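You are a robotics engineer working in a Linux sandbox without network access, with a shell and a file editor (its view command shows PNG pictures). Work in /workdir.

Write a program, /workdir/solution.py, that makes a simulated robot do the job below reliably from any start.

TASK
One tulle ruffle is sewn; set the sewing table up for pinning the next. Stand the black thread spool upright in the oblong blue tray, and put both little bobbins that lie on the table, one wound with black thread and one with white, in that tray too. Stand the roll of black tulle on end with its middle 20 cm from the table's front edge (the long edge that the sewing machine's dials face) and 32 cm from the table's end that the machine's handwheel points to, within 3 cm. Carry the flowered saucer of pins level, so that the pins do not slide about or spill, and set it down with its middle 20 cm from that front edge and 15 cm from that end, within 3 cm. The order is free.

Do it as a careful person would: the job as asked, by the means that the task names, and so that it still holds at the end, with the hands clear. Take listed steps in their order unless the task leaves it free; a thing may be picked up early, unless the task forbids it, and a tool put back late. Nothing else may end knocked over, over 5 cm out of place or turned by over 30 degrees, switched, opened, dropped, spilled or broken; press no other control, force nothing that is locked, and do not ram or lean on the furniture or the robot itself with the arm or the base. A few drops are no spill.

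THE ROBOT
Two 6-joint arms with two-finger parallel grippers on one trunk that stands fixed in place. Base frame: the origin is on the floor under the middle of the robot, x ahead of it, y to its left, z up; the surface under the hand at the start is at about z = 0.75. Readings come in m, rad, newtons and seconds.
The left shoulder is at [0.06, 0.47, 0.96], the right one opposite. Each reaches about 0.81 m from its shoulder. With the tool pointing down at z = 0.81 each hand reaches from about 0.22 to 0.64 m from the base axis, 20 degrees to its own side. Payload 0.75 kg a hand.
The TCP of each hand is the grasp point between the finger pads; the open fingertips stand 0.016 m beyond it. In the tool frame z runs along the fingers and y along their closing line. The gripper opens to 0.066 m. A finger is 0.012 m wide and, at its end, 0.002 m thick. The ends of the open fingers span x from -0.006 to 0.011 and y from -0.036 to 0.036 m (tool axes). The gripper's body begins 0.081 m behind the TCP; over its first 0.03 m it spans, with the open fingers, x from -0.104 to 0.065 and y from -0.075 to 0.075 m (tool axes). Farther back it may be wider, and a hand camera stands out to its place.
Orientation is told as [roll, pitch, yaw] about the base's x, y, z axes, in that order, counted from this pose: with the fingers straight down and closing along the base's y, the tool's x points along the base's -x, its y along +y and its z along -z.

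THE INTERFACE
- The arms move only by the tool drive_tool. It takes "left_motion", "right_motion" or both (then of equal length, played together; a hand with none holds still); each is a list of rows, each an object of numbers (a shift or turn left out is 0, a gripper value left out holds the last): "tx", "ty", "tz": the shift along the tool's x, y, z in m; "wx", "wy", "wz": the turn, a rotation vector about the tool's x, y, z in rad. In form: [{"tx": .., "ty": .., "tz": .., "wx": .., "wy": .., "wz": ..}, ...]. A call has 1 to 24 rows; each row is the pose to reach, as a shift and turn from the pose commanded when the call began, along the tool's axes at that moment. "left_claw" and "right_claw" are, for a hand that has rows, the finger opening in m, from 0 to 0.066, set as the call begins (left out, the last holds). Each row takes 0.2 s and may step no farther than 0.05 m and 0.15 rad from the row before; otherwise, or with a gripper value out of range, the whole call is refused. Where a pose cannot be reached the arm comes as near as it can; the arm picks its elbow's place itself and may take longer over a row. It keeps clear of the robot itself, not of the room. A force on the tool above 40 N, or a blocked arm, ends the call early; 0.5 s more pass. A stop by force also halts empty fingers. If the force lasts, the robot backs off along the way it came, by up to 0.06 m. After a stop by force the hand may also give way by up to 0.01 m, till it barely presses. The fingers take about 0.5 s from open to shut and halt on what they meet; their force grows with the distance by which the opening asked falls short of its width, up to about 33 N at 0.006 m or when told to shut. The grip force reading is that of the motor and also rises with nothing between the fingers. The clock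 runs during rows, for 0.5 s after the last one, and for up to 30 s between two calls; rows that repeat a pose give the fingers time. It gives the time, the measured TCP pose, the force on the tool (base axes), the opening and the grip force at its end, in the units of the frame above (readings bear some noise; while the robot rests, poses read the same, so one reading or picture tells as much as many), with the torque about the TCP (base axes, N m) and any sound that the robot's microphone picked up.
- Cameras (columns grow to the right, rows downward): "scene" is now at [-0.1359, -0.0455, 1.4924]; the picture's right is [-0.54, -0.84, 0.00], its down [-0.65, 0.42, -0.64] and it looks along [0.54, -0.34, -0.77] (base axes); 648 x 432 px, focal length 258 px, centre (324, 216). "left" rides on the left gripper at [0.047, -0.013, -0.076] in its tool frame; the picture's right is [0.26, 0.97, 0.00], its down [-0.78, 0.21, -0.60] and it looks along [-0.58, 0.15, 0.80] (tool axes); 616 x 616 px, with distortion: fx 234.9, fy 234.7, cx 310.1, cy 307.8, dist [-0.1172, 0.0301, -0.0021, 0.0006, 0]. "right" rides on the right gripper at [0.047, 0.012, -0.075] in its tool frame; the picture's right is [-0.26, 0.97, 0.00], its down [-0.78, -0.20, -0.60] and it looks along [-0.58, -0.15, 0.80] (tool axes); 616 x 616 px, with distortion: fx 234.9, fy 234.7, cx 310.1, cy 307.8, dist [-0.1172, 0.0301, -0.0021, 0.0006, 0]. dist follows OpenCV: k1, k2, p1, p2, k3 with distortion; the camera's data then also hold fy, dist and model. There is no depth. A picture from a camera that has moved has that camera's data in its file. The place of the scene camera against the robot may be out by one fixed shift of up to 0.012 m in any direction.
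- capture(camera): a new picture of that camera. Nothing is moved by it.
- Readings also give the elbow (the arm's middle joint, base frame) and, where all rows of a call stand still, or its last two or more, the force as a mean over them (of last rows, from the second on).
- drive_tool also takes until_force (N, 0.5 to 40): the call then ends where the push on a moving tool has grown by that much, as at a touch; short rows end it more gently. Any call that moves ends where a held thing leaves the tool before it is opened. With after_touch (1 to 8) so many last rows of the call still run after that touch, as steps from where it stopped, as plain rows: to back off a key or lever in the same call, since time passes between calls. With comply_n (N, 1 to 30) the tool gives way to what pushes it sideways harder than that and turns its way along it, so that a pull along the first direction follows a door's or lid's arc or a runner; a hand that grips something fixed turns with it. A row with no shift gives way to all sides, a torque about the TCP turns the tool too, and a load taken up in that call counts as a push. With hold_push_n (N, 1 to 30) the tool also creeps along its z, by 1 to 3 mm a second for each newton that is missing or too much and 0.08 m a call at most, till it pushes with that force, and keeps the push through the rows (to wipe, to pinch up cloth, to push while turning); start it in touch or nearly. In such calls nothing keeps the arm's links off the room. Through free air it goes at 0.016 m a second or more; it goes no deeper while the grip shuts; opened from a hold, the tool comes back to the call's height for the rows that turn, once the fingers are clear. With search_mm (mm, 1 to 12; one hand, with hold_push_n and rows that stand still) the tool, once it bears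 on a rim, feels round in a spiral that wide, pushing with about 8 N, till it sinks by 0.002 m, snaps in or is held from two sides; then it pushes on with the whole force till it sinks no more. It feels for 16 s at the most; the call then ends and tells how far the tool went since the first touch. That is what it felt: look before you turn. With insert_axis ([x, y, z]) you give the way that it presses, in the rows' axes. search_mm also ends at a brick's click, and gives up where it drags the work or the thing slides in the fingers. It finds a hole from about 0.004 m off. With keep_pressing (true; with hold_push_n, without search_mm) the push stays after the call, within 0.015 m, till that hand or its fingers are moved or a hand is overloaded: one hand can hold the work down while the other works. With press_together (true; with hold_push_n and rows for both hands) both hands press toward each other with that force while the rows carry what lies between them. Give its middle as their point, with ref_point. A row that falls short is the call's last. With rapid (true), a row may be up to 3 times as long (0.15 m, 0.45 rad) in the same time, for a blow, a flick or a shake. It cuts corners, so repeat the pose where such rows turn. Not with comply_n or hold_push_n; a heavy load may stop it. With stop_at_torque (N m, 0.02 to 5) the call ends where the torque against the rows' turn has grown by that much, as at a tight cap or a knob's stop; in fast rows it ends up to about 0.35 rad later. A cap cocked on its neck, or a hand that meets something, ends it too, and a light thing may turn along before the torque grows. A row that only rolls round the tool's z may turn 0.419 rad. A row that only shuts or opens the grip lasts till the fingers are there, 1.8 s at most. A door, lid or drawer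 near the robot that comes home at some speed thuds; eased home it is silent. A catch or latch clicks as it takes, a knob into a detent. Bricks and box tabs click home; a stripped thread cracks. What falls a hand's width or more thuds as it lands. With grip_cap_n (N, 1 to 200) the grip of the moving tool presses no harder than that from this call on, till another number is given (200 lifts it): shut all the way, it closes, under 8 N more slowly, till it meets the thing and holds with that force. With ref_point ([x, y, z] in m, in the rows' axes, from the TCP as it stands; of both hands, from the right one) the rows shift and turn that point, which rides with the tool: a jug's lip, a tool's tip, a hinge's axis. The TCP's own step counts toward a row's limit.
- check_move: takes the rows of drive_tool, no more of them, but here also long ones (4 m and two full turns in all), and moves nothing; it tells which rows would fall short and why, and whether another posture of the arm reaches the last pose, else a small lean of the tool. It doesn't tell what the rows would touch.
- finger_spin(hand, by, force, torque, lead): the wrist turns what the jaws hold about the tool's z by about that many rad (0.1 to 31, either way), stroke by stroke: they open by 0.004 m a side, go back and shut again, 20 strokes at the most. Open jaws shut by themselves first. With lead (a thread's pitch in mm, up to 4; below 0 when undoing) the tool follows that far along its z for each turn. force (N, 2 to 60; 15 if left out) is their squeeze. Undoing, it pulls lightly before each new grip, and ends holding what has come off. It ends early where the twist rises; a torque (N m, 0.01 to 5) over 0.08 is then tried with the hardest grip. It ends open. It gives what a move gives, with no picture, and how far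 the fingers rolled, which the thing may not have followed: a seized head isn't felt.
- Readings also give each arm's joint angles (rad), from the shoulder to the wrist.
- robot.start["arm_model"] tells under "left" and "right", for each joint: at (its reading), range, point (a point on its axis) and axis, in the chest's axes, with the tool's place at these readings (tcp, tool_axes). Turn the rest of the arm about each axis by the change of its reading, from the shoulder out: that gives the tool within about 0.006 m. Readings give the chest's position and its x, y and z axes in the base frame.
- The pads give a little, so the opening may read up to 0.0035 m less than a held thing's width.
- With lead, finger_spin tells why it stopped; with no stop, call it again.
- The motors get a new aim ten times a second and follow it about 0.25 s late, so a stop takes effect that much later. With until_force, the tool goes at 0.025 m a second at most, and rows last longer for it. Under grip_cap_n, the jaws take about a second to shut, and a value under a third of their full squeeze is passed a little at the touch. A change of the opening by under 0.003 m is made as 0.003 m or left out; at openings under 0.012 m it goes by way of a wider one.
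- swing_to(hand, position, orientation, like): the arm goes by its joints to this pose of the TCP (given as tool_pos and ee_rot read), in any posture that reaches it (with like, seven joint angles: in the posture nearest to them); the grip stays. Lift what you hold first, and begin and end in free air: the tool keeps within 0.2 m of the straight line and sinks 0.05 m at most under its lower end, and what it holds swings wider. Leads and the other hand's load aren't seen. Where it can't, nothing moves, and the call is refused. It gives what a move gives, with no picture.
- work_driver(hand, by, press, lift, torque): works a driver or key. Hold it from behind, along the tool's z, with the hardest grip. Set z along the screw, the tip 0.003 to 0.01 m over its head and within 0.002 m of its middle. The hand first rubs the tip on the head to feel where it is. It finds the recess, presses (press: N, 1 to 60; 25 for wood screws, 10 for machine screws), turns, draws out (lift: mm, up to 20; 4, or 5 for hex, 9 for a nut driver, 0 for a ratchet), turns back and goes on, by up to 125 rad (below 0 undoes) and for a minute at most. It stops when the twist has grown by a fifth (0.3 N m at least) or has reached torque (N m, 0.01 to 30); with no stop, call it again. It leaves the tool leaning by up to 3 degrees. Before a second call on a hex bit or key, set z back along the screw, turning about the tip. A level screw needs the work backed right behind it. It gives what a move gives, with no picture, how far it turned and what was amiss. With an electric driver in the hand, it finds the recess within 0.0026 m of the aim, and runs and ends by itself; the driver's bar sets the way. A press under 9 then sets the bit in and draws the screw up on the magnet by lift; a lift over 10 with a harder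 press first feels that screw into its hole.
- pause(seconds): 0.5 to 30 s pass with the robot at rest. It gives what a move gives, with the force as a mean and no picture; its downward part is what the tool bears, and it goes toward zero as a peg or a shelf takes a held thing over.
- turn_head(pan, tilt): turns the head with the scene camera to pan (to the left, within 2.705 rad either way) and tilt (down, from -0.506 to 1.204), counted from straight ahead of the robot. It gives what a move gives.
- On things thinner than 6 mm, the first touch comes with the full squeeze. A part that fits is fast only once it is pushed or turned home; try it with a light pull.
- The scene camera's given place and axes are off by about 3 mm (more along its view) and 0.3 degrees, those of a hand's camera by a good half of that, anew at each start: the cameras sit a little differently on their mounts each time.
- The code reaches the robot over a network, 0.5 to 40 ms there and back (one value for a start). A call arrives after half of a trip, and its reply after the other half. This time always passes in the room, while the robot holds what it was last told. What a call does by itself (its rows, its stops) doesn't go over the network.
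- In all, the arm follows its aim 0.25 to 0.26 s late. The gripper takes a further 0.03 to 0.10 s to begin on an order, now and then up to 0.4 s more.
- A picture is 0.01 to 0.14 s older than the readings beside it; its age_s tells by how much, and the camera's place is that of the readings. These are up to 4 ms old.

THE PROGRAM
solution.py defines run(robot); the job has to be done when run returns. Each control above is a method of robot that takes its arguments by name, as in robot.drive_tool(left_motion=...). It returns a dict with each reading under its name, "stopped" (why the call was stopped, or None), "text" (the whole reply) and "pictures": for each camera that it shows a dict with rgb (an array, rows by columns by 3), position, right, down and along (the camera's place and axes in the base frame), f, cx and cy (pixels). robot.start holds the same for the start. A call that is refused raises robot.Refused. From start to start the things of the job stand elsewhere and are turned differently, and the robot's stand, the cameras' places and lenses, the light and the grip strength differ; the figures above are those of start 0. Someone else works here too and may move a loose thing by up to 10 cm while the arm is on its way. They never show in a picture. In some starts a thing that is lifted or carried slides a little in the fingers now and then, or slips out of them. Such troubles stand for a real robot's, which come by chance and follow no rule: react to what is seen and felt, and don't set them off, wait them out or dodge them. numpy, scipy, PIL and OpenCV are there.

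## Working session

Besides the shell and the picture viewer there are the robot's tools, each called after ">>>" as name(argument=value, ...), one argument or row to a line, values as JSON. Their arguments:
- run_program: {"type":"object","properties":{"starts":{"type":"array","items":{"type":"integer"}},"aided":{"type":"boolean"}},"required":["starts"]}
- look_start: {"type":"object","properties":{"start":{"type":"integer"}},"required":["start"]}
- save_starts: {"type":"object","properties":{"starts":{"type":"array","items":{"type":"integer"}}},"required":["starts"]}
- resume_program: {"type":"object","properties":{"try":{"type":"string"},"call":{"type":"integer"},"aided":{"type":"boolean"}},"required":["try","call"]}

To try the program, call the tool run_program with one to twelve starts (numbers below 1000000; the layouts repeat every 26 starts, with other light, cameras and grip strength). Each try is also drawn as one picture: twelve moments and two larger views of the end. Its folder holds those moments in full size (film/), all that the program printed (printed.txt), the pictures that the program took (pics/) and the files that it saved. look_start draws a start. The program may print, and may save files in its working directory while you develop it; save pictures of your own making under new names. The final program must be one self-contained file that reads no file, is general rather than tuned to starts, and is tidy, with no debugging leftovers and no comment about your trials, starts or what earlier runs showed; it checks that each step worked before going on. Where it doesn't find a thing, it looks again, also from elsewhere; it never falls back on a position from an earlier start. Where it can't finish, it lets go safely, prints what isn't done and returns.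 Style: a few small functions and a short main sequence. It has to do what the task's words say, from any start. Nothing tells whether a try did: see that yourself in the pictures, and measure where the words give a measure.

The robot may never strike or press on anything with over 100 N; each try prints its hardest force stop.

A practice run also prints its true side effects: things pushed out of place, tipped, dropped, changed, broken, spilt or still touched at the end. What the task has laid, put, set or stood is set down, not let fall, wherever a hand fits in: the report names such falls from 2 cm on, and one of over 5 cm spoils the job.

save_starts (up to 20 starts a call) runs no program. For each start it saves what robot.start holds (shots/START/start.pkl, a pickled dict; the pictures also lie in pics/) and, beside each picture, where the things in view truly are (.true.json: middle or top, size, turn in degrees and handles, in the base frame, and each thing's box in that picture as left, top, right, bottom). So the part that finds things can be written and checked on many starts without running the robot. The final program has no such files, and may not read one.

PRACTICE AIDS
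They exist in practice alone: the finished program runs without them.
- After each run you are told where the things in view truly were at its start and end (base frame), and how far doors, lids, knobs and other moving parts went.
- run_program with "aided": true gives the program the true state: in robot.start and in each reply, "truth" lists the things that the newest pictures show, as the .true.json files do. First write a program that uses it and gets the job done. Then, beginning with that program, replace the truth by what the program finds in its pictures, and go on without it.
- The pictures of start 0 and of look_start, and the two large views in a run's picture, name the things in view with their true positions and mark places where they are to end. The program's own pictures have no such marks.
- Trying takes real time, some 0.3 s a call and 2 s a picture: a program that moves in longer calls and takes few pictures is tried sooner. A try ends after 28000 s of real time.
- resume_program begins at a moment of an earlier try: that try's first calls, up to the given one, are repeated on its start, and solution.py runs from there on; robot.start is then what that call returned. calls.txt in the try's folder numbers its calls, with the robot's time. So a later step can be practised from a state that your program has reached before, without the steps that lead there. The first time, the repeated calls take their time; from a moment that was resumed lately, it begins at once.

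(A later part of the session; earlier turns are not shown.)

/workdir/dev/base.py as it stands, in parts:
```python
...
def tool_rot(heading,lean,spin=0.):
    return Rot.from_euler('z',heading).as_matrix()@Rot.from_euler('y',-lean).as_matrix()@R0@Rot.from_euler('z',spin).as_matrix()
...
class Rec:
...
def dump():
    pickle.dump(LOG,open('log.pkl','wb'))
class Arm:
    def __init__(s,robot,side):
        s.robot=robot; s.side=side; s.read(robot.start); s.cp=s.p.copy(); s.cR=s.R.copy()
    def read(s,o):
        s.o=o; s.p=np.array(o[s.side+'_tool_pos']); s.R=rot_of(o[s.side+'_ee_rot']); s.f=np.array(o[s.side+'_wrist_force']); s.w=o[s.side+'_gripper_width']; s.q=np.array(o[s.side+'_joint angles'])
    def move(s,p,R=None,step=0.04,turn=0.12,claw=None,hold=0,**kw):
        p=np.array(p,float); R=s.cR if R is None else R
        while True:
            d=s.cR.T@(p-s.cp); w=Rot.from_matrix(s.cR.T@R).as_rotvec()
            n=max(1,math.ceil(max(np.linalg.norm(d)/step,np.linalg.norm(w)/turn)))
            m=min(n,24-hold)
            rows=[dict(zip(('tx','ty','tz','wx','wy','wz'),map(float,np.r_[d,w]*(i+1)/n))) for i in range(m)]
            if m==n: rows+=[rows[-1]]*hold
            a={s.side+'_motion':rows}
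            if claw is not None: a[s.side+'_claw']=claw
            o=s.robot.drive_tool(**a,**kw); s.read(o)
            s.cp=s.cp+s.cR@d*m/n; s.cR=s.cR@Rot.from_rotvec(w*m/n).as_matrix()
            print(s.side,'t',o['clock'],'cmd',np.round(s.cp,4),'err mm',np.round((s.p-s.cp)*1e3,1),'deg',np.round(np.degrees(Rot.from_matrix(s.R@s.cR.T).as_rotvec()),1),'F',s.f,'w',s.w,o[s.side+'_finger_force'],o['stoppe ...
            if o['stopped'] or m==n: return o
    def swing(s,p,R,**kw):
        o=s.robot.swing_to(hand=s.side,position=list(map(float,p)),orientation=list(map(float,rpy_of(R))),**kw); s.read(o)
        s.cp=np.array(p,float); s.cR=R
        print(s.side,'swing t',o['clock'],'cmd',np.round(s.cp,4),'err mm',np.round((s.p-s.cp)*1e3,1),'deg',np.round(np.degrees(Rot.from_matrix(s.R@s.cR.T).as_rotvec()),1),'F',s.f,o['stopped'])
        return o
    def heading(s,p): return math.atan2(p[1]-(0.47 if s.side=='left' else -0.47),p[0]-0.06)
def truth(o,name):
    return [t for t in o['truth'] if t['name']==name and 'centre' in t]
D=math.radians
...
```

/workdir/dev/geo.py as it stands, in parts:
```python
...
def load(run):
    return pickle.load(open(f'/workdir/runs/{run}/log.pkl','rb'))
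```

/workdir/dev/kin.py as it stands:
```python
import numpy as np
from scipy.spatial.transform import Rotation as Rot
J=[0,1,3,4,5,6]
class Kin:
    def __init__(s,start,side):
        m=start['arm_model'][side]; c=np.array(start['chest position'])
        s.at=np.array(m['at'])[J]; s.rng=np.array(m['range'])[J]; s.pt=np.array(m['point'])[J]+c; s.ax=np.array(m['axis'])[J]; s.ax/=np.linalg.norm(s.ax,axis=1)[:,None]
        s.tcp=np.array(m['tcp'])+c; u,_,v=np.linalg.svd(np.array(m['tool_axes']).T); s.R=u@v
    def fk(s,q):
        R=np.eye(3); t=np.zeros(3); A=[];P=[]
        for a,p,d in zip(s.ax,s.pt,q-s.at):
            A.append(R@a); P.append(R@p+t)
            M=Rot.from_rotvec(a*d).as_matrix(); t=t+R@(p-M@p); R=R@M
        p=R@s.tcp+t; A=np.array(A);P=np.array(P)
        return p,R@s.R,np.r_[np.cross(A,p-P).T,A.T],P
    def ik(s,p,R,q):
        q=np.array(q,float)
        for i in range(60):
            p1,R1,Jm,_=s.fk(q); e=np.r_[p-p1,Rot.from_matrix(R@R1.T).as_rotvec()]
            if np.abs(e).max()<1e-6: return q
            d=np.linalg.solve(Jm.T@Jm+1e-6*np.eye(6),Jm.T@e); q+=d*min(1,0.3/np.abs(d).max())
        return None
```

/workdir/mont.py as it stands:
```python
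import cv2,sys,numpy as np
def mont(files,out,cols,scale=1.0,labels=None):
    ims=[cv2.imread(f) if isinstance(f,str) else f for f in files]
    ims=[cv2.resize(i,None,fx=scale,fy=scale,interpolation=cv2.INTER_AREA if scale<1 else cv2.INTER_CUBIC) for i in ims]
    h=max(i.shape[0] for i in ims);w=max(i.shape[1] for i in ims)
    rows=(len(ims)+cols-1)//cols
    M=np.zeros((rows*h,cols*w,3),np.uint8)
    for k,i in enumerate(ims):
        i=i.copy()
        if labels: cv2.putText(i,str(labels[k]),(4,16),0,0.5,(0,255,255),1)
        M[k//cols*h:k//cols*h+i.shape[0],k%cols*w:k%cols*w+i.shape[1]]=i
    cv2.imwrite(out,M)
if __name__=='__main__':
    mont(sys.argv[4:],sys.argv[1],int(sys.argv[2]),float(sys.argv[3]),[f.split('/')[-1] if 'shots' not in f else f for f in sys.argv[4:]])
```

>>> run_program(
  starts=[0],
  aided=true,
)

```text
start 0: the program ran to its end; ended at 81 s after 70 calls; force stops 4, the hardest at 46 N; side effects: tulle roll black tipped; tulle roll black on the floor; picture: runs/005_start0/film.png
truly, at the start (base frame, m): thread spool middle [0.33, 0.141, 0.777], turned -8.0 degrees; bobbin tray top [0.439, -0.02, 0.752], turned 34.0 degrees; wound bobbin middle [0.418, -0.25, 0.756], turned -112.0 degrees; wound bobbin middle [0.253, -0.046, 0.756], turned -179.0 degrees; tulle roll middle [0.615, -0.394, 0.83], turned -14.0 degrees; sewing table front strip top [0.36, 0.248, 0.75], turned -90.0 degrees; flowered saucer middle [0.759, -0.386, 0.764], turned -89.0 degrees; bobbin tray middle [0.439, -0.02, 0.758], turned 34.0 degrees; thread spool middle [0.41, 0.198, 0.777], turned -90.0 degrees; gathered tulle ruffle middle [0.643, -0.08, 0.78], its own corners [[0.597, -0.168, 0.751], [0.604, 0.008, 0.786], [0.604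, 0.018, 0.812], [0.596, -0.14, 0.816]], 44% lying open
truly, at the end (base frame, m): thread spool middle [0.33, 0.141, 0.777], turned -8.0 degrees; bobbin tray top [0.439, -0.02, 0.752], turned 34.0 degrees; wound bobbin middle [0.418, -0.25, 0.756], turned -112.0 degrees; wound bobbin middle [0.253, -0.046, 0.756], turned -179.0 degrees; sewing table front strip top [0.36, 0.248, 0.75], turned -90.0 degrees; flowered saucer middle [0.759, -0.386, 0.764], turned -89.0 degrees; bobbin tray middle [0.439, -0.02, 0.758], turned 34.0 degrees; thread spool middle [0.41, 0.198, 0.777], turned -90.0 degrees; lilac dish middle [0.925, -0.368, 0.761], turned -90.0 degrees; power switch middle [0.908, -0.254, 0.861], turned to 14.0 degrees (shut -14.0, open 14.0); machine oil bottle middle [0.951, -0.419, 0.818], turned -148.0 degrees; gathered tulle ruffle middle [0.646, -0.08, 0.779], its own corners [[0.6, -0.17, 0.751], [0.607, 0.008, 0.786], [0.606, 0.017, 0.81], [0.599, -0.142, 0.814]], 44% lying open; stitch pattern dial middle [0.872, -0.184, 0.873], turned to 0.0 degrees (shut 0.0, open 180.0); oil bottle cap middle [0.951, -0.419, 0.883], turned -148.0 degrees; starch spray bottle middle [0.965, -0.478, 0.865], turned -142.0 degrees; sewing machine cord middle [0.852, -0.431, 0.52]
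truly, parts that move: stitch pattern dial turns from 0 (shut) to 180 (open) degrees: 0 at the start, 0 to 0 on the way, 0 at the end; stitch length dial turns from 0 (shut) to 180 (open) degrees: 60 at the start, 60 to 60 on the way, 60 at the end; starch spray trigger turns from 0 (shut) to 22 (open) degrees: -0 at the start, -0 to -0 on the way, -0 at the end; handwheel turns from 0 (shut) to 360 (open) degrees: -0 at the start, -0 to -0 on the way, -0 at the end; power switch turns from -14 (shut) to 14 (open) degrees: 14 at the start, 14 to 14 on the way, 14 at the end; accessory drawer slides from 0 (shut) to 48 (open) mm: 0 at the start, 0 to 0 on the way, 0 at the end; reverse lever slides from 0 (shut) to 12 (open) mm: -0 at the start, -0 to -0 on the way, -0 at the end; start stop button slides from 0 (shut) to 2 (open) mm: -0 at the start, -0 to -0 on the way, -0 at the end
98]}]
right t 61.7 cmd [ 0.4466 -0.1252  0.89  ] err mm [  62.2  102.1 -114.1] deg [ 8.3 12.6  0.3] F [-5.1 -6.5  6.2] w 0.0 23.2 None
[{'name': 'tulle roll', 'centre': [0.582, -0.834, 0.042], 'size': [0.086, 0.084, 0.16], 'yaw': 148.0, 'tilt': 90, 'foot_top_z': [-0.014, 0.098]}]
right t 63.7 cmd [ 0.4466 -0.1252  0.89  ] err mm [  60.8  101.  -122.4] deg [ 8.1 12.8  0.2] F [18.3 20.2  3.8] w 0.0493 0.1 None
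right t 65.0 cmd [ 0.4466 -0.1252  0.99  ] err mm [  75.    93.3 -145.3] deg [ 8.8 12.1  0.4] F [-10.3  -9.3   3.1] w 0.0496 0.1 None
[{'name': 'tulle roll', 'centre': [0.582, -0.834, 0.042], 'size': [0.086, 0.084, 0.16], 'yaw': 148.0, 'tilt': 90, 'foot_top_z': [-0.014, 0.098]}]
right t 67.3 cmd [ 0.5 -0.4  1. ] err mm [  69.3   95.1 -221.1] deg [ 8.1 14.6  0.3] F [22.3  6.6 -7.2] w 0.0657 0.3 None
right t 68.3 cmd [ 0.66 -0.39  0.83] err mm [-67.4  91.2 -57.8] deg [ 8.9 12.9 -0.9] F [17.4  4.8  3.6] w 0.0657 0.0 stopped in row 3 (right hand): the force on the tool passed its limit at 40 N (the readings are from after the stop); the commanded pose is now the measured one
right t 69.7 cmd [ 0.7274 -0.4812  0.8878] err mm [-62.2  85.9 -84. ] deg [ 9.3 13.1 -0.5] F [-21.3  -3.2   4. ] w 0.0657 0.0 None
right t 70.4 cmd [ 0.7222 -0.4759  0.914 ] err mm [ -58.9   77.8 -105.1] deg [ 8.9 14.7 -0.8] F [-5.9 -1.2 -5.4] w 0.0657 0.0 None
right t 71.8 cmd [ 0.62 -0.39  0.84] err mm [-65.6  86.  -61.7] deg [ 8.2 14.4 -0.8] F [16.3  4.9 -8.7] w 0.0657 0.1 None
right t 73.3 cmd [ 0.6856 -0.476   0.9017] err mm [-59.   80.7 -82.8] deg [ 9.1 13.6 -0.6] F [-7.6 -2.1  3. ] w 0.0657 0.0 None
right t 74.0 cmd [ 0.679  -0.4707  0.9228] err mm [-55.7  74.1 -96.4] deg [ 8.9 14.6 -0.9] F [-0.4 -1.8 -8.4] w 0.0657 0.0 None
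right t 75.6 cmd [ 0.62  -0.39   0.825] err mm [-65.3  89.2 -40.6] deg [ 8.8 12.1 -0.7] F [4.8 1.3 3.4] w 0.0657 0.1 None
right t 76.9 cmd [ 0.6853 -0.4792  0.8656] err mm [-63.3  88.9 -71. ] deg [ 9.2 12.8 -0.5] F [-10.    0.    8.8] w 0.0657 0.1 None
right t 77.7 cmd [ 0.6833 -0.4789  0.896 ] err mm [-63.4  84.  -97.6] deg [ 8.5 14.8 -0.2] F [ 1.2  1.1 -6.2] w 0.0657 0.0 None
right t 79.0 cmd [ 0.64 -0.39  0.82] err mm [-66.2  90.1 -46.1] deg [ 8.6 12.3 -0.4] F [-12.   -7.    5.5] w 0.0657 1.1 None
right t 80.3 cmd [ 0.7062 -0.4801  0.8661] err mm [-64.3  89.  -75.5] deg [ 9.5 12.7 -0.8] F [-11.3  -0.9   8.8] w 0.0657 0.1 None
right t 81.1 cmd [ 0.7043 -0.479   0.8955] err mm [ -64.6   84.6 -101.4] deg [ 8.5 14.9 -0. ] F [ 1.5 -0.7 -6.6] w 0.0657 0.1 None
```

```bash
cd /workdir; head -30 runs/005_start0/printed.txt | cut -c1-260; ls runs/005_start0/pics/*.png | xargs -n1 basename | tr '\n' ' '
```

```text
left t 4.0 cmd [0.36 0.06 1.04] err mm [ -0.2  -1.6 -14.6] deg [ 1.1  1.  -0. ] F [  9.2 -14.    0.3] w 0.066 0.0 None
right t 6.9 cmd [ 0.36 -0.3   0.95] err mm [1.7 0.9 4.5] deg [-0.6 -0.9 -0. ] F [-0.5  1.9  5.9] w 0.066 0.1 None
right t 9.1 cmd [ 0.36 -0.    0.9 ] err mm [-0.7 -2.8 -2.8] deg [-1.3 -0.3 -0.1] F [-6.7 -7.3  7.2] w 0.066 0.0 None
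right t 10.9 cmd [ 0.36 -0.    0.9 ] err mm [ 0.1 -0.6 -1.5] deg [-0.9 -0.1  0.1] F [-7.2 -7.6  5.9] w 0.0 25.7 None
right t 12.3 cmd [ 0.36 -0.    0.9 ] err mm [-1.3  0.1 -3.3] deg [-1.5 68.2 -0.2] F [-9.4 -8.   3.9] w 0.0 26.0 None
right t 16.1 cmd [ 0.36 -0.3   0.98] err mm [ 75.4   3.3 -47.7] deg [-0.3 67.4  0.2] F [-17.1  -1.    0.6] w 0.0496 0.1 None
left t 17.8 cmd [ 0.36 -0.    0.95] err mm [ 0.1  0.4 -8.5] deg [1.3 0.6 0.1] F [ 11.9 -18.6   0.4] w 0.066 0.1 None
right t 20.0 cmd [ 0.5116 -0.3692  1.02  ] err mm [  -5.8   24.1 -168.9] deg [13.7 57.   9.8] F [-30.   -2.4   5.9] w 0.0496 0.2 None
right t 21.1 cmd [ 0.6116 -0.3692  0.95  ] err mm [-103.2   33.4 -102.2] deg [12.9 55.5  8.2] F [-26.4  -3.1   0.6] w 0.0496 0.1 stopped in row 3 (right hand): the force on the tool passed its limit at 40 N (the readings are from after the stop); the commanded
right t 23.4 cmd [ 0.7148 -0.4027  1.0522] err mm [ -68.1   42.6 -259.7] deg [13.1 57.9  8.3] F [30.7  4.6 -6.3] w 0.0496 0.1 None
right t 24.6 cmd [ 0.6797 -0.4118  1.2097] err mm [  14.4   41.7 -350.9] deg [13.2 57.3  8.8] F [-13.3  -1.7   1.7] w 0.0496 0.1 None
right t 25.3 cmd [ 0.5972 -0.4109  1.3009] err mm [  97.9   41.1 -439.3] deg [13.5 56.3  8.7] F [-3.8  0.1  1.1] w 0.0496 0.1 None
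right t 26.1 cmd [ 0.5137 -0.4104  1.3893] err mm [ 180.7   38.8 -528.6] deg [13.7 55.7  8.5] F [ 2.3  1.  -0.3] w 0.0496 0.1 None
[ 0.582 -0.835  0.042]
right t 28.0 cmd [ 0.5786 -0.8102  0.94  ] err mm [  34.1  360.  -168.4] deg [ 5.2 11.5  6.3] F [-20.6  -1.1   1.2] w 0.0496 0.1 stopped in row 7 (right hand): the force on the tool passed its limit at 46 N (the readings are from after the stop); the commanded
right t 30.2 cmd [ 0.5445 -1.1703  1.1084] err mm [  92.6  481.5 -249.7] deg [ 7.6 15.6  8.5] F [-5.1  2.1  2.9] w 0.0496 0.1 None
right t 30.9 cmd [ 0.486  -1.2917  1.1897] err mm [ 149.3  595.5 -327.1] deg [ 9.8 19.2 10.5] F [-7.9  3.9  0.6] w 0.0496 0.0 None
right t 31.6 cmd [ 0.4293 -1.4057  1.2671] err mm [ 203.7  705.5 -405.3] deg [12.2 23.  12.6] F [-6.   3.8  0.7] w 0.0496 0.0 None
right t 32.4 cmd [ 0.3749 -1.5158  1.3453] err mm [ 256.9  813.5 -487.2] deg [14.6 27.  14.5] F [ 0.5 -0.5 -1.3] w 0.0496 0.0 None
right t 35.5 cmd [ 0.5786 -0.8102  0.9   ] err mm [-2.000e-01  3.958e+02 -1.308e+02] deg [ 5.2 11.8  0.7] F [8.4 0.2 2. ] w 0.0477 0.0 stopped in row 12 (right hand): the force on the tool passed its limit at 42 N (the readings are from after the stop); the co
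right t 38.4 cmd [ 0.5788 -1.2061  1.0308] err mm [  24.2  421.9 -179.8] deg [ 6.6 12.4  0.7] F [-4.8  3.9  2.7] w 0.0505 0.1 None
right t 39.1 cmd [ 0.5544 -1.2321  1.0798] err mm [  47.3  443.4 -225.3] deg [ 7.7 12.7  0.5] F [-1.4  2.3 -1. ] w 0.0505 0.1 None
right t 39.9 cmd [ 0.5313 -1.2536  1.1253] err mm [  66.4  461.  -272.8] deg [ 9.  13.3  0.3] F [ 1.7  0.4 -4.6] w 0.0505 0.0 None
right t 40.6 cmd [ 0.5122 -1.2713  1.1728] err mm [  82.2  477.2 -321.5] deg [10.3 14.5  0.6] F [ 3.4 -1.8 -7.7] w 0.0505 0.1 None
right t 42.7 cmd [ 0.5122 -1.2713  1.1728] err mm [  80.9  477.1 -320.6] deg [10.4 14.8  0.6] F [ 0.4  0.5 -6.6] w 0.0 23.7 None
[{'name': 'tulle roll', 'centre': [0.582, -0.834, 0.042], 'size': [0.086, 0.084, 0.16], 'yaw': 148.0, 'tilt': 90, 'foot_top_z': [-0.014, 0.098]}]
right t 43.5 cmd [ 0.5122 -1.2713  1.2228] err mm [  80.3  477.4 -367. ] deg [10.3 14.7  0.6] F [-1.3  1.9 -5.3] w 0.0 22.9 None
[{'name': 'tulle roll', 'centre': [0.582, -0.834, 0.042], 'size': [0.086, 0.084, 0.16], 'yaw': 148.0, 'tilt': 90, 'foot_top_z': [-0.014, 0.098]}]
right t 48.9 cmd [ 0.4923 -0.9231  1.1399] err mm [  65.8  478.5 -296. ] deg [ 8.7 15.   0.2] F [20.4 -0.2 -4.5] w 0.0 23.7 None
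right t 54.2 cmd [ 0.4724 -0.5749  1.057 ] err mm [  53.9  483.6 -222.9] deg [ 8.2 13.   0.3] F [-20.3 -19.3   1. ] w 0.0 23.3 None
000_left.png 000_right.png 000_scene.png 006_left.png 007_scene.png 009_left.png 010_right.png 012_left.png 013_scene.png 024_right.png 038_right.png 040_right.png 042_right.png 043_left.png 050_right.png 052_right.png 054_right.png 057_right.png 059_right.png 062_right.png 068_right.png 073_right.png 077_right.png 082_right.png 
```

```bash
cd /workdir; python3 - <<'E'
import sys; sys.path[:0]=['/workdir','/workdir/dev']
from geo import *
L=load('005_start0')
for i,(n,k,o) in enumerate(L[:18]):
    if n=='drive_tool':
        print(i,o['right_joint angles'],o['right_tool_pos'],[ (a,b) for a,b in o.items() if a not in L[0][2] and a not in('truth',)], o['stopped'])
E
python3 mont.py v/a.png 2 1 runs/005_start0/pics/{006_left,009_left,010_right,012_left}.png
```

```text
2 [0.141, -0.223, 0.0, 1.981, 0.0, 1.391, 0.14] [0.3423, -0.4302, 1.0103] [("left joints allow a turn about the tool's z of", [2.618, -3.316])] None
3 [0.175, -0.234, 0.0, 2.459, 1.229, 0.661, -1.812] [0.3617, -0.2991, 0.9545] [("right joints allow a turn about the tool's z of", [4.887, -1.222])] None
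4 [0.73, 0.693, 0.0, 1.871, 2.204, 1.178, -2.69] [0.3593, -0.0028, 0.8972] [("right joints allow a turn about the tool's z of", [5.76, -0.349])] None
7 [0.731, 0.696, 0.0, 1.862, 2.206, 1.18, -2.684] [0.3601, -0.0006, 0.8985] [('left_mean force', [11.29, -16.2, 3.85]), ('right_mean force', [-7.79, -8.19, 6.67]), ("right joints allow a turn about the tool's z of", [5.76, -0.349])] None
10 [0.731, 0.7, 0.0, 1.857, 2.192, 1.176, -3.054] [0.3587, 0.0001, 0.8967] [('right hand out of reach, approached as far as the arm can', 'row 4 (row 4: joint 6 at its end (1 is at the shoulder); short by 0.002 m and 0.07 rad)'), ("right joints allow a turn about the tool's z of", [6.109, 0.0])] None
13 [0.089, 0.522, 0.0, 1.527, 0.773, 1.641, -0.677] [0.4354, -0.2967, 0.9323] [("right joints allow a turn about the tool's z of", [3.665, -2.269])] None
14 [0.089, 0.524, 0.0, 1.522, 0.766, 1.644, -0.668] [0.4361, -0.2978, 0.9323] [("left joints allow a turn about the tool's z of", [3.142, -2.793])] None
15 [0.145, 1.15, 0.0, 0.564, 0.374, 2.187, -0.035] [0.5058, -0.3451, 0.8511] [('right hand out of reach, approached as far as the arm can', 'row 8 (row 8: joint 5 at its end (1 is at the shoulder); short by 0.015 m and 0.105 rad)'), ("right joints allow a turn about the tool's z of", [2.967, -2.967]), ('the right wrist leant on something, up to 5 N', '')] None
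16 [0.161, 1.152, 0.0, 0.56, 0.374, 2.155, 0.002] [0.5084, -0.3358, 0.8478] [('right hand out of reach, approached as far as the arm can', 'row 2 (row 2: joint 2 at its end (1 is at the shoulder); short by 0.011 m and 0.0 rad)'), ("right joints allow a turn about the tool's z of", [2.967, -2.967]), ('the right wrist leant on something, up to 17 N', ''), ('stops so far', '1, the hardest at 40 N'), ('stopped in row 3 (right hand)', 'the force on the tool passed its limit at 40 N (the readings are from after the stop); the commanded pose is now the measured one')] stopped in row 3 (right hand): the force on the tool passed its limit at 40 N (the readings are from after the stop); the commanded pose is now the measured one
17 [0.185, 0.953, 0.0, 0.942, 0.002, 1.077, 0.044] [0.6467, -0.3601, 0.7925] [("right joints allow a turn about the tool's z of", [2.967, -2.967]), ('heard', 'thud, thud'), ('stops so far', '1, the hardest at 40 N')] None
```

View /workdir/v/a.png

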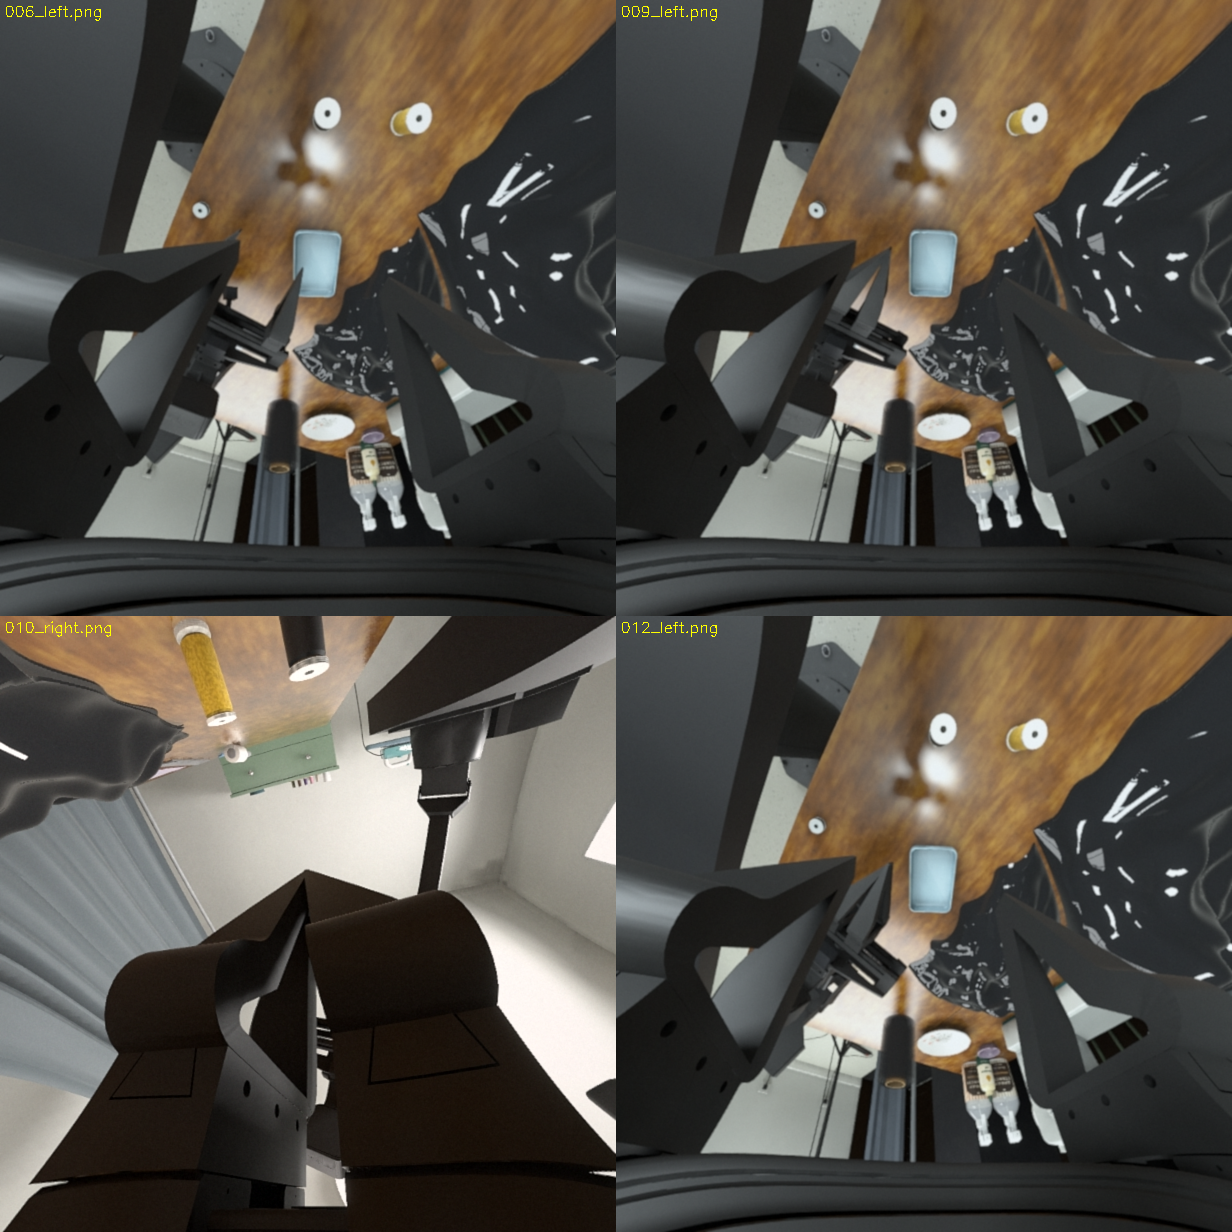

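```bash
cd /workdir; python3 - <<'E'
s=open('dev/base.py').read()
k=open('dev/kin.py').read()
s=s.replace("class Arm:",k+"class Arm:")
s=s.replace("s.cp=s.p.copy(); s.cR=s.R.copy()","s.cp=s.p.copy(); s.cR=s.R.copy(); s.K=Kin(robot.start,side)")
s=s.replace("""        while True:
            d=s.cR.T""","""        q=s.q[J]; w=Rot.from_matrix(s.cR.T@R).as_rotvec()
        for t in np.linspace(0,1,12):
            q=s.K.ik(s.cp+(p-s.cp)*t,s.cR@Rot.from_rotvec(w*t).as_matrix(),q)
            if q is None or (q<s.K.rng[:,0]+0.02).any() or (q>s.K.rng[:,1]-0.02).any():
                print('UNREACHABLE',p,t,q); return None
        while True:
            d=s.cR.T""")
s=s.replace("            if o['stopped'] or m==n: return o","""            if o['stopped'] or 'out of reach' in o['text']:
                print('RESYNC',[l for l in o['text'].split('\\n') if 'reach' in l or 'stop' in l]); s.cp=s.p.copy(); s.cR=s.R.copy(); return o
            if m==n: return o""")
s=s.replace("print(s.side,'t',o['clock']","if VERB: print(s.side,'t',o['clock']").replace("LOG=[]","LOG=[]; VERB=True")
open('dev/base.py','w').write(s)
E
cat > dev/e3.py <<'E'
VERB=False
def run(robot):
    robot=Rec(robot)
    try: main(robot)
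    finally: dump()
def main(robot):
    L=Arm(robot,'left');Rr=Arm(robot,'right')
    rng=np.random.default_rng(int(abs(robot.start['right_tool_pos'][1])*1e4))
    o=robot.start
    strip=[t for t in o['truth'] if 'strip' in t['name']][0]['top']; fx,ey=strip[0]-0.14,strip[1]-0.818
    L.move([0.25,0.55,1.02],tool_rot(D(20),0)); Rr.move([0.25,-0.58,1.02],tool_rot(D(-20),0))
    robot.turn_head(pan=-0.1,tilt=0.85); o=robot.capture(camera='scene')
    def shot(a,p,R):
        if a.move(p,R) is not None: return robot.capture(camera=a.side)
    for i in range(10):
        p=[rng.uniform(0.28,0.42),rng.uniform(0.02,0.25),rng.uniform(0.86,1.0)]
        shot(L,p,tool_rot(L.heading(p)+rng.uniform(-0.6,0.6),rng.uniform(-0.15,0.4)))
    L.move([0.3,0.3,1.02],tool_rot(D(-20),0));L.move([0.25,0.55,1.02],tool_rot(D(20),0))
    for i in range(10):
        p=[rng.uniform(0.28,0.40),rng.uniform(-0.4,0.05) if i else -0.4,rng.uniform(0.95,1.03)]
        shot(Rr,p,tool_rot(Rr.heading(p)+rng.uniform(-0.6,0.6),rng.uniform(-0.15,0.3)))
    Rr.move([0.3,-0.3,1.02],tool_rot(D(20),0))
    shot(Rr,[0.30,ey+0.03,0.96],tool_rot(0,D(-25)))
    shot(Rr,[0.30,ey+0.03,0.86],tool_rot(0,D(-25)))
    shot(Rr,[0.30,ey+0.03,0.96],tool_rot(D(90),D(0)))
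    Rr.move([0.3,-0.3,1.02],tool_rot(D(20),0))
    roll=np.array(truth(o,'tulle roll')[0]['centre']); h=Rr.heading(roll)
    shot(Rr,[roll[0]-0.03,roll[1],1.0],tool_rot(h,D(12)))
    shot(Rr,[roll[0],roll[1],0.96],tool_rot(h,D(12)))
    shot(Rr,[roll[0]+0.07,roll[1],1.02],tool_rot(h,D(30)))
    robot.capture(camera='scene')
E
cat dev/base.py dev/e3.py > solution.py
```

```text
(no output)
```

>>> run_program(
  starts=[2,19,25,37],
  aided=true,
)

```text
start 2: the program ran to its end; ended at 57 s after 59 calls; force stops 0; side effects: none; picture: runs/006_start2/film.png
truly, at the start (base frame, m): thread spool middle [0.304, 0.094, 0.777], turned 143.0 degrees; bobbin tray top [0.327, 0.0, 0.752], turned 88.0 degrees; wound bobbin middle [0.245, -0.02, 0.756], turned -165.0 degrees; wound bobbin middle [0.33, -0.108, 0.756], turned -171.0 degrees; tulle roll middle [0.562, -0.309, 0.83], turned -97.0 degrees; sewing table front strip top [0.26, 0.298, 0.75], turned -90.0 degrees; flowered saucer middle [0.731, -0.278, 0.764], turned -90.0 degrees; bobbin tray middle [0.327, 0.0, 0.758], turned 88.0 degrees; gathered tulle ruffle middle [0.543, -0.03, 0.78], its own corners [[0.497, -0.118, 0.751], [0.504, 0.058, 0.786], [0.504, 0.068, 0.812], [0.496, -0.09, 0.816]], 44% lying open; thread spool middle [0.31, 0.248, 0.777], turned -90.0 degrees; reverse lever middle [0.776, 0.061, 0.976], slid to -0.0 (shut 0.0, open 0.012); speed slider middle [0.78, 0.005, 0.959], slid to 0.022 (shut 0.022, open 0.044); start stop button middle [0.782, 0.133, 0.973], slid to -0.0 (shut 0.0, open 0.002); stitch length dial middle [0.773, -0.131, 0.971], turned to 60.0 degrees (shut 0.0, open 180.0); stitch pattern dial middle [0.772, -0.134, 0.873], turned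 to 0.0 degrees (shut 0.0, open 180.0)
truly, at the end (base frame, m): thread spool middle [0.304, 0.094, 0.777], turned 143.0 degrees; bobbin tray top [0.327, 0.0, 0.752], turned 88.0 degrees; wound bobbin middle [0.245, -0.02, 0.756], turned -165.0 degrees; wound bobbin middle [0.33, -0.108, 0.756], turned -171.0 degrees; tulle roll middle [0.562, -0.309, 0.83], turned -97.0 degrees; sewing table front strip top [0.26, 0.298, 0.75], turned -90.0 degrees; flowered saucer middle [0.731, -0.278, 0.764], turned -90.0 degrees; stitch length dial middle [0.773, -0.131, 0.971], turned to 60.0 degrees (shut 0.0, open 180.0); bobbin winder middle [0.817, -0.162, 1.029], slid to 0.0 (shut 0.0, open 0.008); handwheel middle [0.852, -0.215, 0.964], turned to -0.0 degrees (shut 0.0, open 360.0); winder shaft middle [0.83, -0.162, 1.03], turned to -0.0 degrees (shut 0.0, open 360.0); power switch middle [0.808, -0.204, 0.861], turned to 14.0 degrees (shut -14.0, open 14.0); stitch pattern dial middle [0.772, -0.134, 0.873], turned to 0.0 degrees (shut 0.0, open 180.0); starch spray trigger middle [0.907, -0.352, 0.94], turned to -0.0 degrees (shut 0.0, open 22.0); machine oil bottle middle [0.851, -0.369, 0.818], turned -148.0 degrees; starch spray bottle middle [0.865, -0.428, 0.865], turned -142.0 degrees
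truly, parts that move: reverse lever slides from 0 (shut) to 12 (open) mm: -0 at the start, -0 to -0 on the way, -0 at the end; speed slider slides from 22 (shut) to 44 (open) mm: 22 at the start, 22 to 22 on the way, 22 at the end; start stop button slides from 0 (shut) to 2 (open) mm: -0 at the start, -0 to -0 on the way, -0 at the end; stitch length dial turns from 0 (shut) to 180 (open) degrees: 60 at the start, 60 to 60 on the way, 60 at the end; stitch pattern dial turns from 0 (shut) to 180 (open) degrees: 0 at the start, 0 to 0 on the way, 0 at the end; accessory drawer slides from 0 (shut) to 48 (open) mm: 0 at the start, 0 to 0 on the way, 0 at the end; bobbin cover slides from 0 (shut) to 34 (open) mm: 0 at the start, 0 to 0 on the way, 0 at the end; handwheel turns from 0 (shut) to 360 (open) degrees: -0 at the start, -0 to -0 on the way, -0 at the end
UNREACHABLE [0.37109288 0.04592291 0.95564097] 0.8181818181818182 None

start 19: the program ran to its end; ended at 59 s after 57 calls; force stops 0; side effects: none; picture: runs/006_start19/film.png
truly, at the start (base frame, m): thread spool middle [0.269, 0.107, 0.777], turned -7.0 degrees; bobbin tray top [0.328, 0.026, 0.752], turned -110.0 degrees; wound bobbin middle [0.38, -0.081, 0.756], turned 70.0 degrees; wound bobbin middle [0.258, -0.178, 0.756], turned -139.0 degrees; tulle roll middle [0.57, -0.304, 0.83], turned -115.0 degrees; sewing table front strip top [0.26, 0.298, 0.75], turned -90.0 degrees; flowered saucer middle [0.731, -0.278, 0.764], turned -90.0 degrees; bobbin tray middle [0.328, 0.026, 0.758], turned -110.0 degrees; gathered tulle ruffle middle [0.543, -0.03, 0.78], its own corners [[0.497, -0.118, 0.751], [0.504, 0.058, 0.786], [0.504, 0.068, 0.812], [0.496, -0.09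, 0.816]], 44% lying open; thread spool middle [0.31, 0.248, 0.777], turned -90.0 degrees; speed slider middle [0.78, 0.005, 0.959], slid to 0.022 (shut 0.022, open 0.044); reverse lever middle [0.776, 0.061, 0.976], slid to -0.0 (shut 0.0, open 0.012); stitch length dial middle [0.773, -0.131, 0.971], turned to 60.0 degrees (shut 0.0, open 180.0); stitch pattern dial middle [0.772, -0.134, 0.873], turned to 0.0 degrees (shut 0.0, open 180.0)
truly, at the end (base frame, m): thread spool middle [0.269, 0.107, 0.777], turned -7.0 degrees; bobbin tray top [0.328, 0.026, 0.752], turned -110.0 degrees; wound bobbin middle [0.38, -0.081, 0.756], turned 70.0 degrees; wound bobbin middle [0.258, -0.178, 0.756], turned -139.0 degrees; tulle roll middle [0.57, -0.304, 0.83], turned -115.0 degrees; sewing table front strip top [0.26, 0.298, 0.75], turned -90.0 degrees; flowered saucer middle [0.731, -0.278, 0.764], turned -90.0 degrees; stitch length dial middle [0.773, -0.131, 0.971], turned to 60.0 degrees (shut 0.0, open 180.0); bobbin winder middle [0.817, -0.162, 1.029], slid to 0.0 (shut 0.0, open 0.008); handwheel middle [0.852, -0.215, 0.964], turned to -0.0 degrees (shut 0.0, open 360.0); winder shaft middle [0.83, -0.162, 1.03], turned to -0.0 degrees (shut 0.0, open 360.0); starch spray trigger middle [0.852, -0.411, 0.94], turned to -0.0 degrees (shut 0.0, open 22.0); power switch middle [0.808, -0.204, 0.861], turned to 14.0 degrees (shut -14.0, open 14.0); stitch pattern dial middle [0.772, -0.134, 0.873], turned to 0.0 degrees (shut 0.0, open 180.0); starch spray trigger middle [0.907, -0.352, 0.94], turned to -0.0 degrees (shut 0.0, open 22.0); machine oil bottle middle [0.851, -0.369, 0.818], turned -148.0 degrees
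truly, parts that move: speed slider slides from 22 (shut) to 44 (open) mm: 22 at the start, 22 to 22 on the way, 22 at the end; reverse lever slides from 0 (shut) to 12 (open) mm: -0 at the start, -0 to -0 on the way, -0 at the end; stitch length dial turns from 0 (shut) to 180 (open) degrees: 60 at the start, 60 to 60 on the way, 60 at the end; stitch pattern dial turns from 0 (shut) to 180 (open) degrees: 0 at the start, 0 to 0 on the way, 0 at the end; accessory drawer slides from 0 (shut) to 48 (open) mm: 0 at the start, 0 to 0 on the way, 0 at the end; start stop button slides from 0 (shut) to 2 (open) mm: -0 at the start, -0 to -0 on the way, -0 at the end; stitch width wheel turns from -50 (shut) to 50 (open) degrees: -0 at the start, -0 to -0 on the way, -0 at the end; power switch turns from -14 (shut) to 14 (open) degrees: 14 at the start, 14 to 14 on the way, 14 at the end
UNREACHABLE [ 0.38677336 -0.00582953  1.00617267] 1.0 None
UNREACHABLE [0.36225459 0.03676612 1.0076977 ] 0.9090909090909092 None

start 25: the program ran to its end; ended at 65 s after 61 calls; force stops 0; side effects: none; picture: runs/006_start25/film.png
truly, at the start (base frame, m): thread spool middle [0.226, 0.082, 0.777], turned -45.0 degrees; bobbin tray top [0.34, 0.04, 0.752], turned -22.0 degrees; wound bobbin middle [0.23, -0.153, 0.756], turned -154.0 degrees; tulle roll middle [0.49, -0.326, 0.83], turned 131.0 degrees; sewing table front strip top [0.26, 0.298, 0.75], turned -90.0 degrees; flowered saucer middle [0.671, -0.364, 0.764], turned 126.0 degrees; bobbin tray middle [0.34, 0.04, 0.758], turned -22.0 degrees; gathered tulle ruffle middle [0.543, -0.029, 0.78], its own corners [[0.497, -0.117, 0.751], [0.504, 0.058, 0.786], [0.504, 0.068, 0.812], [0.496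, -0.09, 0.816]], 44% lying open; thread spool middle [0.31, 0.248, 0.777], turned -90.0 degrees; speed slider middle [0.78, 0.005, 0.959], slid to 0.022 (shut 0.022, open 0.044); reverse lever middle [0.776, 0.061, 0.976], slid to -0.0 (shut 0.0, open 0.012); stitch length dial middle [0.773, -0.131, 0.971], turned to 60.0 degrees (shut 0.0, open 180.0); stitch pattern dial middle [0.772, -0.134, 0.873], turned to 0.0 degrees (shut 0.0, open 180.0)
truly, at the end (base frame, m): thread spool middle [0.226, 0.082, 0.777], turned -45.0 degrees; bobbin tray top [0.34, 0.04, 0.752], turned -22.0 degrees; wound bobbin middle [0.23, -0.153, 0.756], turned -154.0 degrees; wound bobbin middle [0.203, -0.005, 0.756], turned -19.0 degrees; tulle roll middle [0.49, -0.326, 0.83], turned 131.0 degrees; sewing table front strip top [0.26, 0.298, 0.75], turned -90.0 degrees; flowered saucer middle [0.671, -0.364, 0.764], turned 126.0 degrees; stitch length dial middle [0.773, -0.131, 0.971], turned to 60.0 degrees (shut 0.0, open 180.0); bobbin winder middle [0.817, -0.162, 1.029], slid to 0.0 (shut 0.0, open 0.008); starch spray trigger middle [0.852, -0.411, 0.94], turned to -0.0 degrees (shut 0.0, open 22.0); winder shaft middle [0.83, -0.162, 1.03], turned to -0.0 degrees (shut 0.0, open 360.0); power switch middle [0.808, -0.203, 0.861], turned to 14.0 degrees (shut -14.0, open 14.0); handwheel middle [0.852, -0.215, 0.964], turned to -0.0 degrees (shut 0.0, open 360.0); stitch pattern dial middle [0.772, -0.134, 0.873], turned to 0.0 degrees (shut 0.0, open 180.0); oil bottle cap middle [0.851, -0.369, 0.883], turned -148.0 degrees; starch spray trigger middle [0.907, -0.352, 0.94], turned to -0.0 degrees (shut 0.0, open 22.0)
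truly, parts that move: speed slider slides from 22 (shut) to 44 (open) mm: 22 at the start, 22 to 22 on the way, 22 at the end; reverse lever slides from 0 (shut) to 12 (open) mm: -0 at the start, -0 to -0 on the way, -0 at the end; stitch length dial turns from 0 (shut) to 180 (open) degrees: 60 at the start, 60 to 60 on the way, 60 at the end; stitch pattern dial turns from 0 (shut) to 180 (open) degrees: 0 at the start, 0 to 0 on the way, 0 at the end; start stop button slides from 0 (shut) to 2 (open) mm: -0 at the start, -0 to -0 on the way, -0 at the end; accessory drawer slides from 0 (shut) to 48 (open) mm: 0 at the start, 0 to 0 on the way, 0 at the end; bobbin cover slides from 0 (shut) to 34 (open) mm: 0 at the start, 0 to 0 on the way, 0 at the end; thread tension wheel turns from -50 (shut) to 50 (open) degrees: -0 at the start, -0 to -0 on the way, -0 at the end

start 37: the program ran to its end; ended at 58 s after 61 calls; force stops 0; side effects: none; picture: runs/006_start37/film.png
truly, at the start (base frame, m): thread spool middle [0.299, 0.188, 0.777], turned -94.0 degrees; bobbin tray top [0.384, 0.165, 0.752], turned -95.0 degrees; wound bobbin middle [0.337, -0.061, 0.756], turned 90.0 degrees; wound bobbin middle [0.252, 0.099, 0.756], turned -132.0 degrees; tulle roll middle [0.526, -0.225, 0.83], turned 91.0 degrees; sewing table front strip top [0.31, 0.398, 0.75], turned -90.0 degrees; flowered saucer middle [0.714, -0.304, 0.764], turned 67.0 degrees; bobbin tray middle [0.384, 0.165, 0.758], turned -95.0 degrees; gathered tulle ruffle middle [0.593, 0.07, 0.78], its own corners [[0.547, -0.018, 0.751], [0.554, 0.158, 0.786], [0.554, 0.168, 0.812], [0.546, 0.01, 0.816]], 44% lying open; thread spool middle [0.36, 0.348, 0.777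], turned -90.0 degrees
truly, at the end (base frame, m): thread spool middle [0.299, 0.188, 0.777], turned -94.0 degrees; bobbin tray top [0.384, 0.165, 0.752], turned -95.0 degrees; wound bobbin middle [0.337, -0.061, 0.756], turned 90.0 degrees; wound bobbin middle [0.252, 0.099, 0.756], turned -132.0 degrees; tulle roll middle [0.526, -0.225, 0.83], turned 91.0 degrees; sewing table front strip top [0.31, 0.398, 0.75], turned -90.0 degrees; flowered saucer middle [0.714, -0.304, 0.764], turned 67.0 degrees; stitch length dial middle [0.823, -0.031, 0.971], turned to 60.0 degrees (shut 0.0, open 180.0); bobbin winder middle [0.867, -0.062, 1.029], slid to 0.0 (shut 0.0, open 0.008); winder shaft middle [0.88, -0.062, 1.03], turned to -0.0 degrees (shut 0.0, open 360.0); stitch pattern dial middle [0.822, -0.034, 0.873], turned to 0.0 degrees (shut 0.0, open 180.0); power switch middle [0.858, -0.104, 0.861], turned to 14.0 degrees (shut -14.0, open 14.0); starch spray trigger middle [0.902, -0.311, 0.94], turned to -0.0 degrees (shut 0.0, open 22.0); thread spool middle [0.36, 0.348, 0.777], turned -90.0 degrees; handwheel middle [0.902, -0.115, 0.964], turned to -0.0 degrees (shut 0.0, open 360.0); oil bottle cap middle [0.901, -0.269, 0.883], turned -148.0 degrees
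truly, parts that move: stitch length dial turns from 0 (shut) to 180 (open) degrees: 60 at the start, 60 to 60 on the way, 60 at the end; stitch pattern dial turns from 0 (shut) to 180 (open) degrees: 0 at the start, 0 to 0 on the way, 0 at the end; starch spray trigger turns from 0 (shut) to 22 (open) degrees: -0 at the start, -0 to -0 on the way, -0 at the end; handwheel turns from 0 (shut) to 360 (open) degrees: -0 at the start, -0 to -0 on the way, -0 at the end; bobbin winder slides from 0 (shut) to 8 (open) mm: 0 at the start, 0 to 0 on the way, 0 at the end; power switch turns from -14 (shut) to 14 (open) degrees: 14 at the start, 14 to 14 on the way, 14 at the end; winder shaft turns from 0 (shut) to 360 (open) degrees: -0 at the start, -0 to -0 on the way, -0 at the end
```

```bash
cd /workdir; ls runs/006_start25/pics/*.png | xargs -n1 basename | tr '\n' ' '; f=($(ls runs/006_start25/pics/*_right.png)); g=($(ls runs/006_start25/pics/*_left.png)); s=($(ls runs/006_start25/pics/*_scene.png)); python3 mont.py v/a.png 3 0.8 ${s[1]} ${f[11]} ${f[12]} ${f[13]} ${g[2]} ${g[5]}
```

```text
000_left.png 000_right.png 000_scene.png 005_scene.png 007_left.png 009_left.png 012_left.png 014_left.png 016_left.png 019_left.png 021_left.png 023_left.png 025_left.png 028_left.png 033_right.png 035_right.png 038_right.png 040_right.png 042_right.png 045_right.png 047_right.png 049_right.png 052_right.png 054_right.png 058_right.png 060_right.png 062_right.png 066_right.png 068_right.png 070_right.png 071_scene.png 
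```

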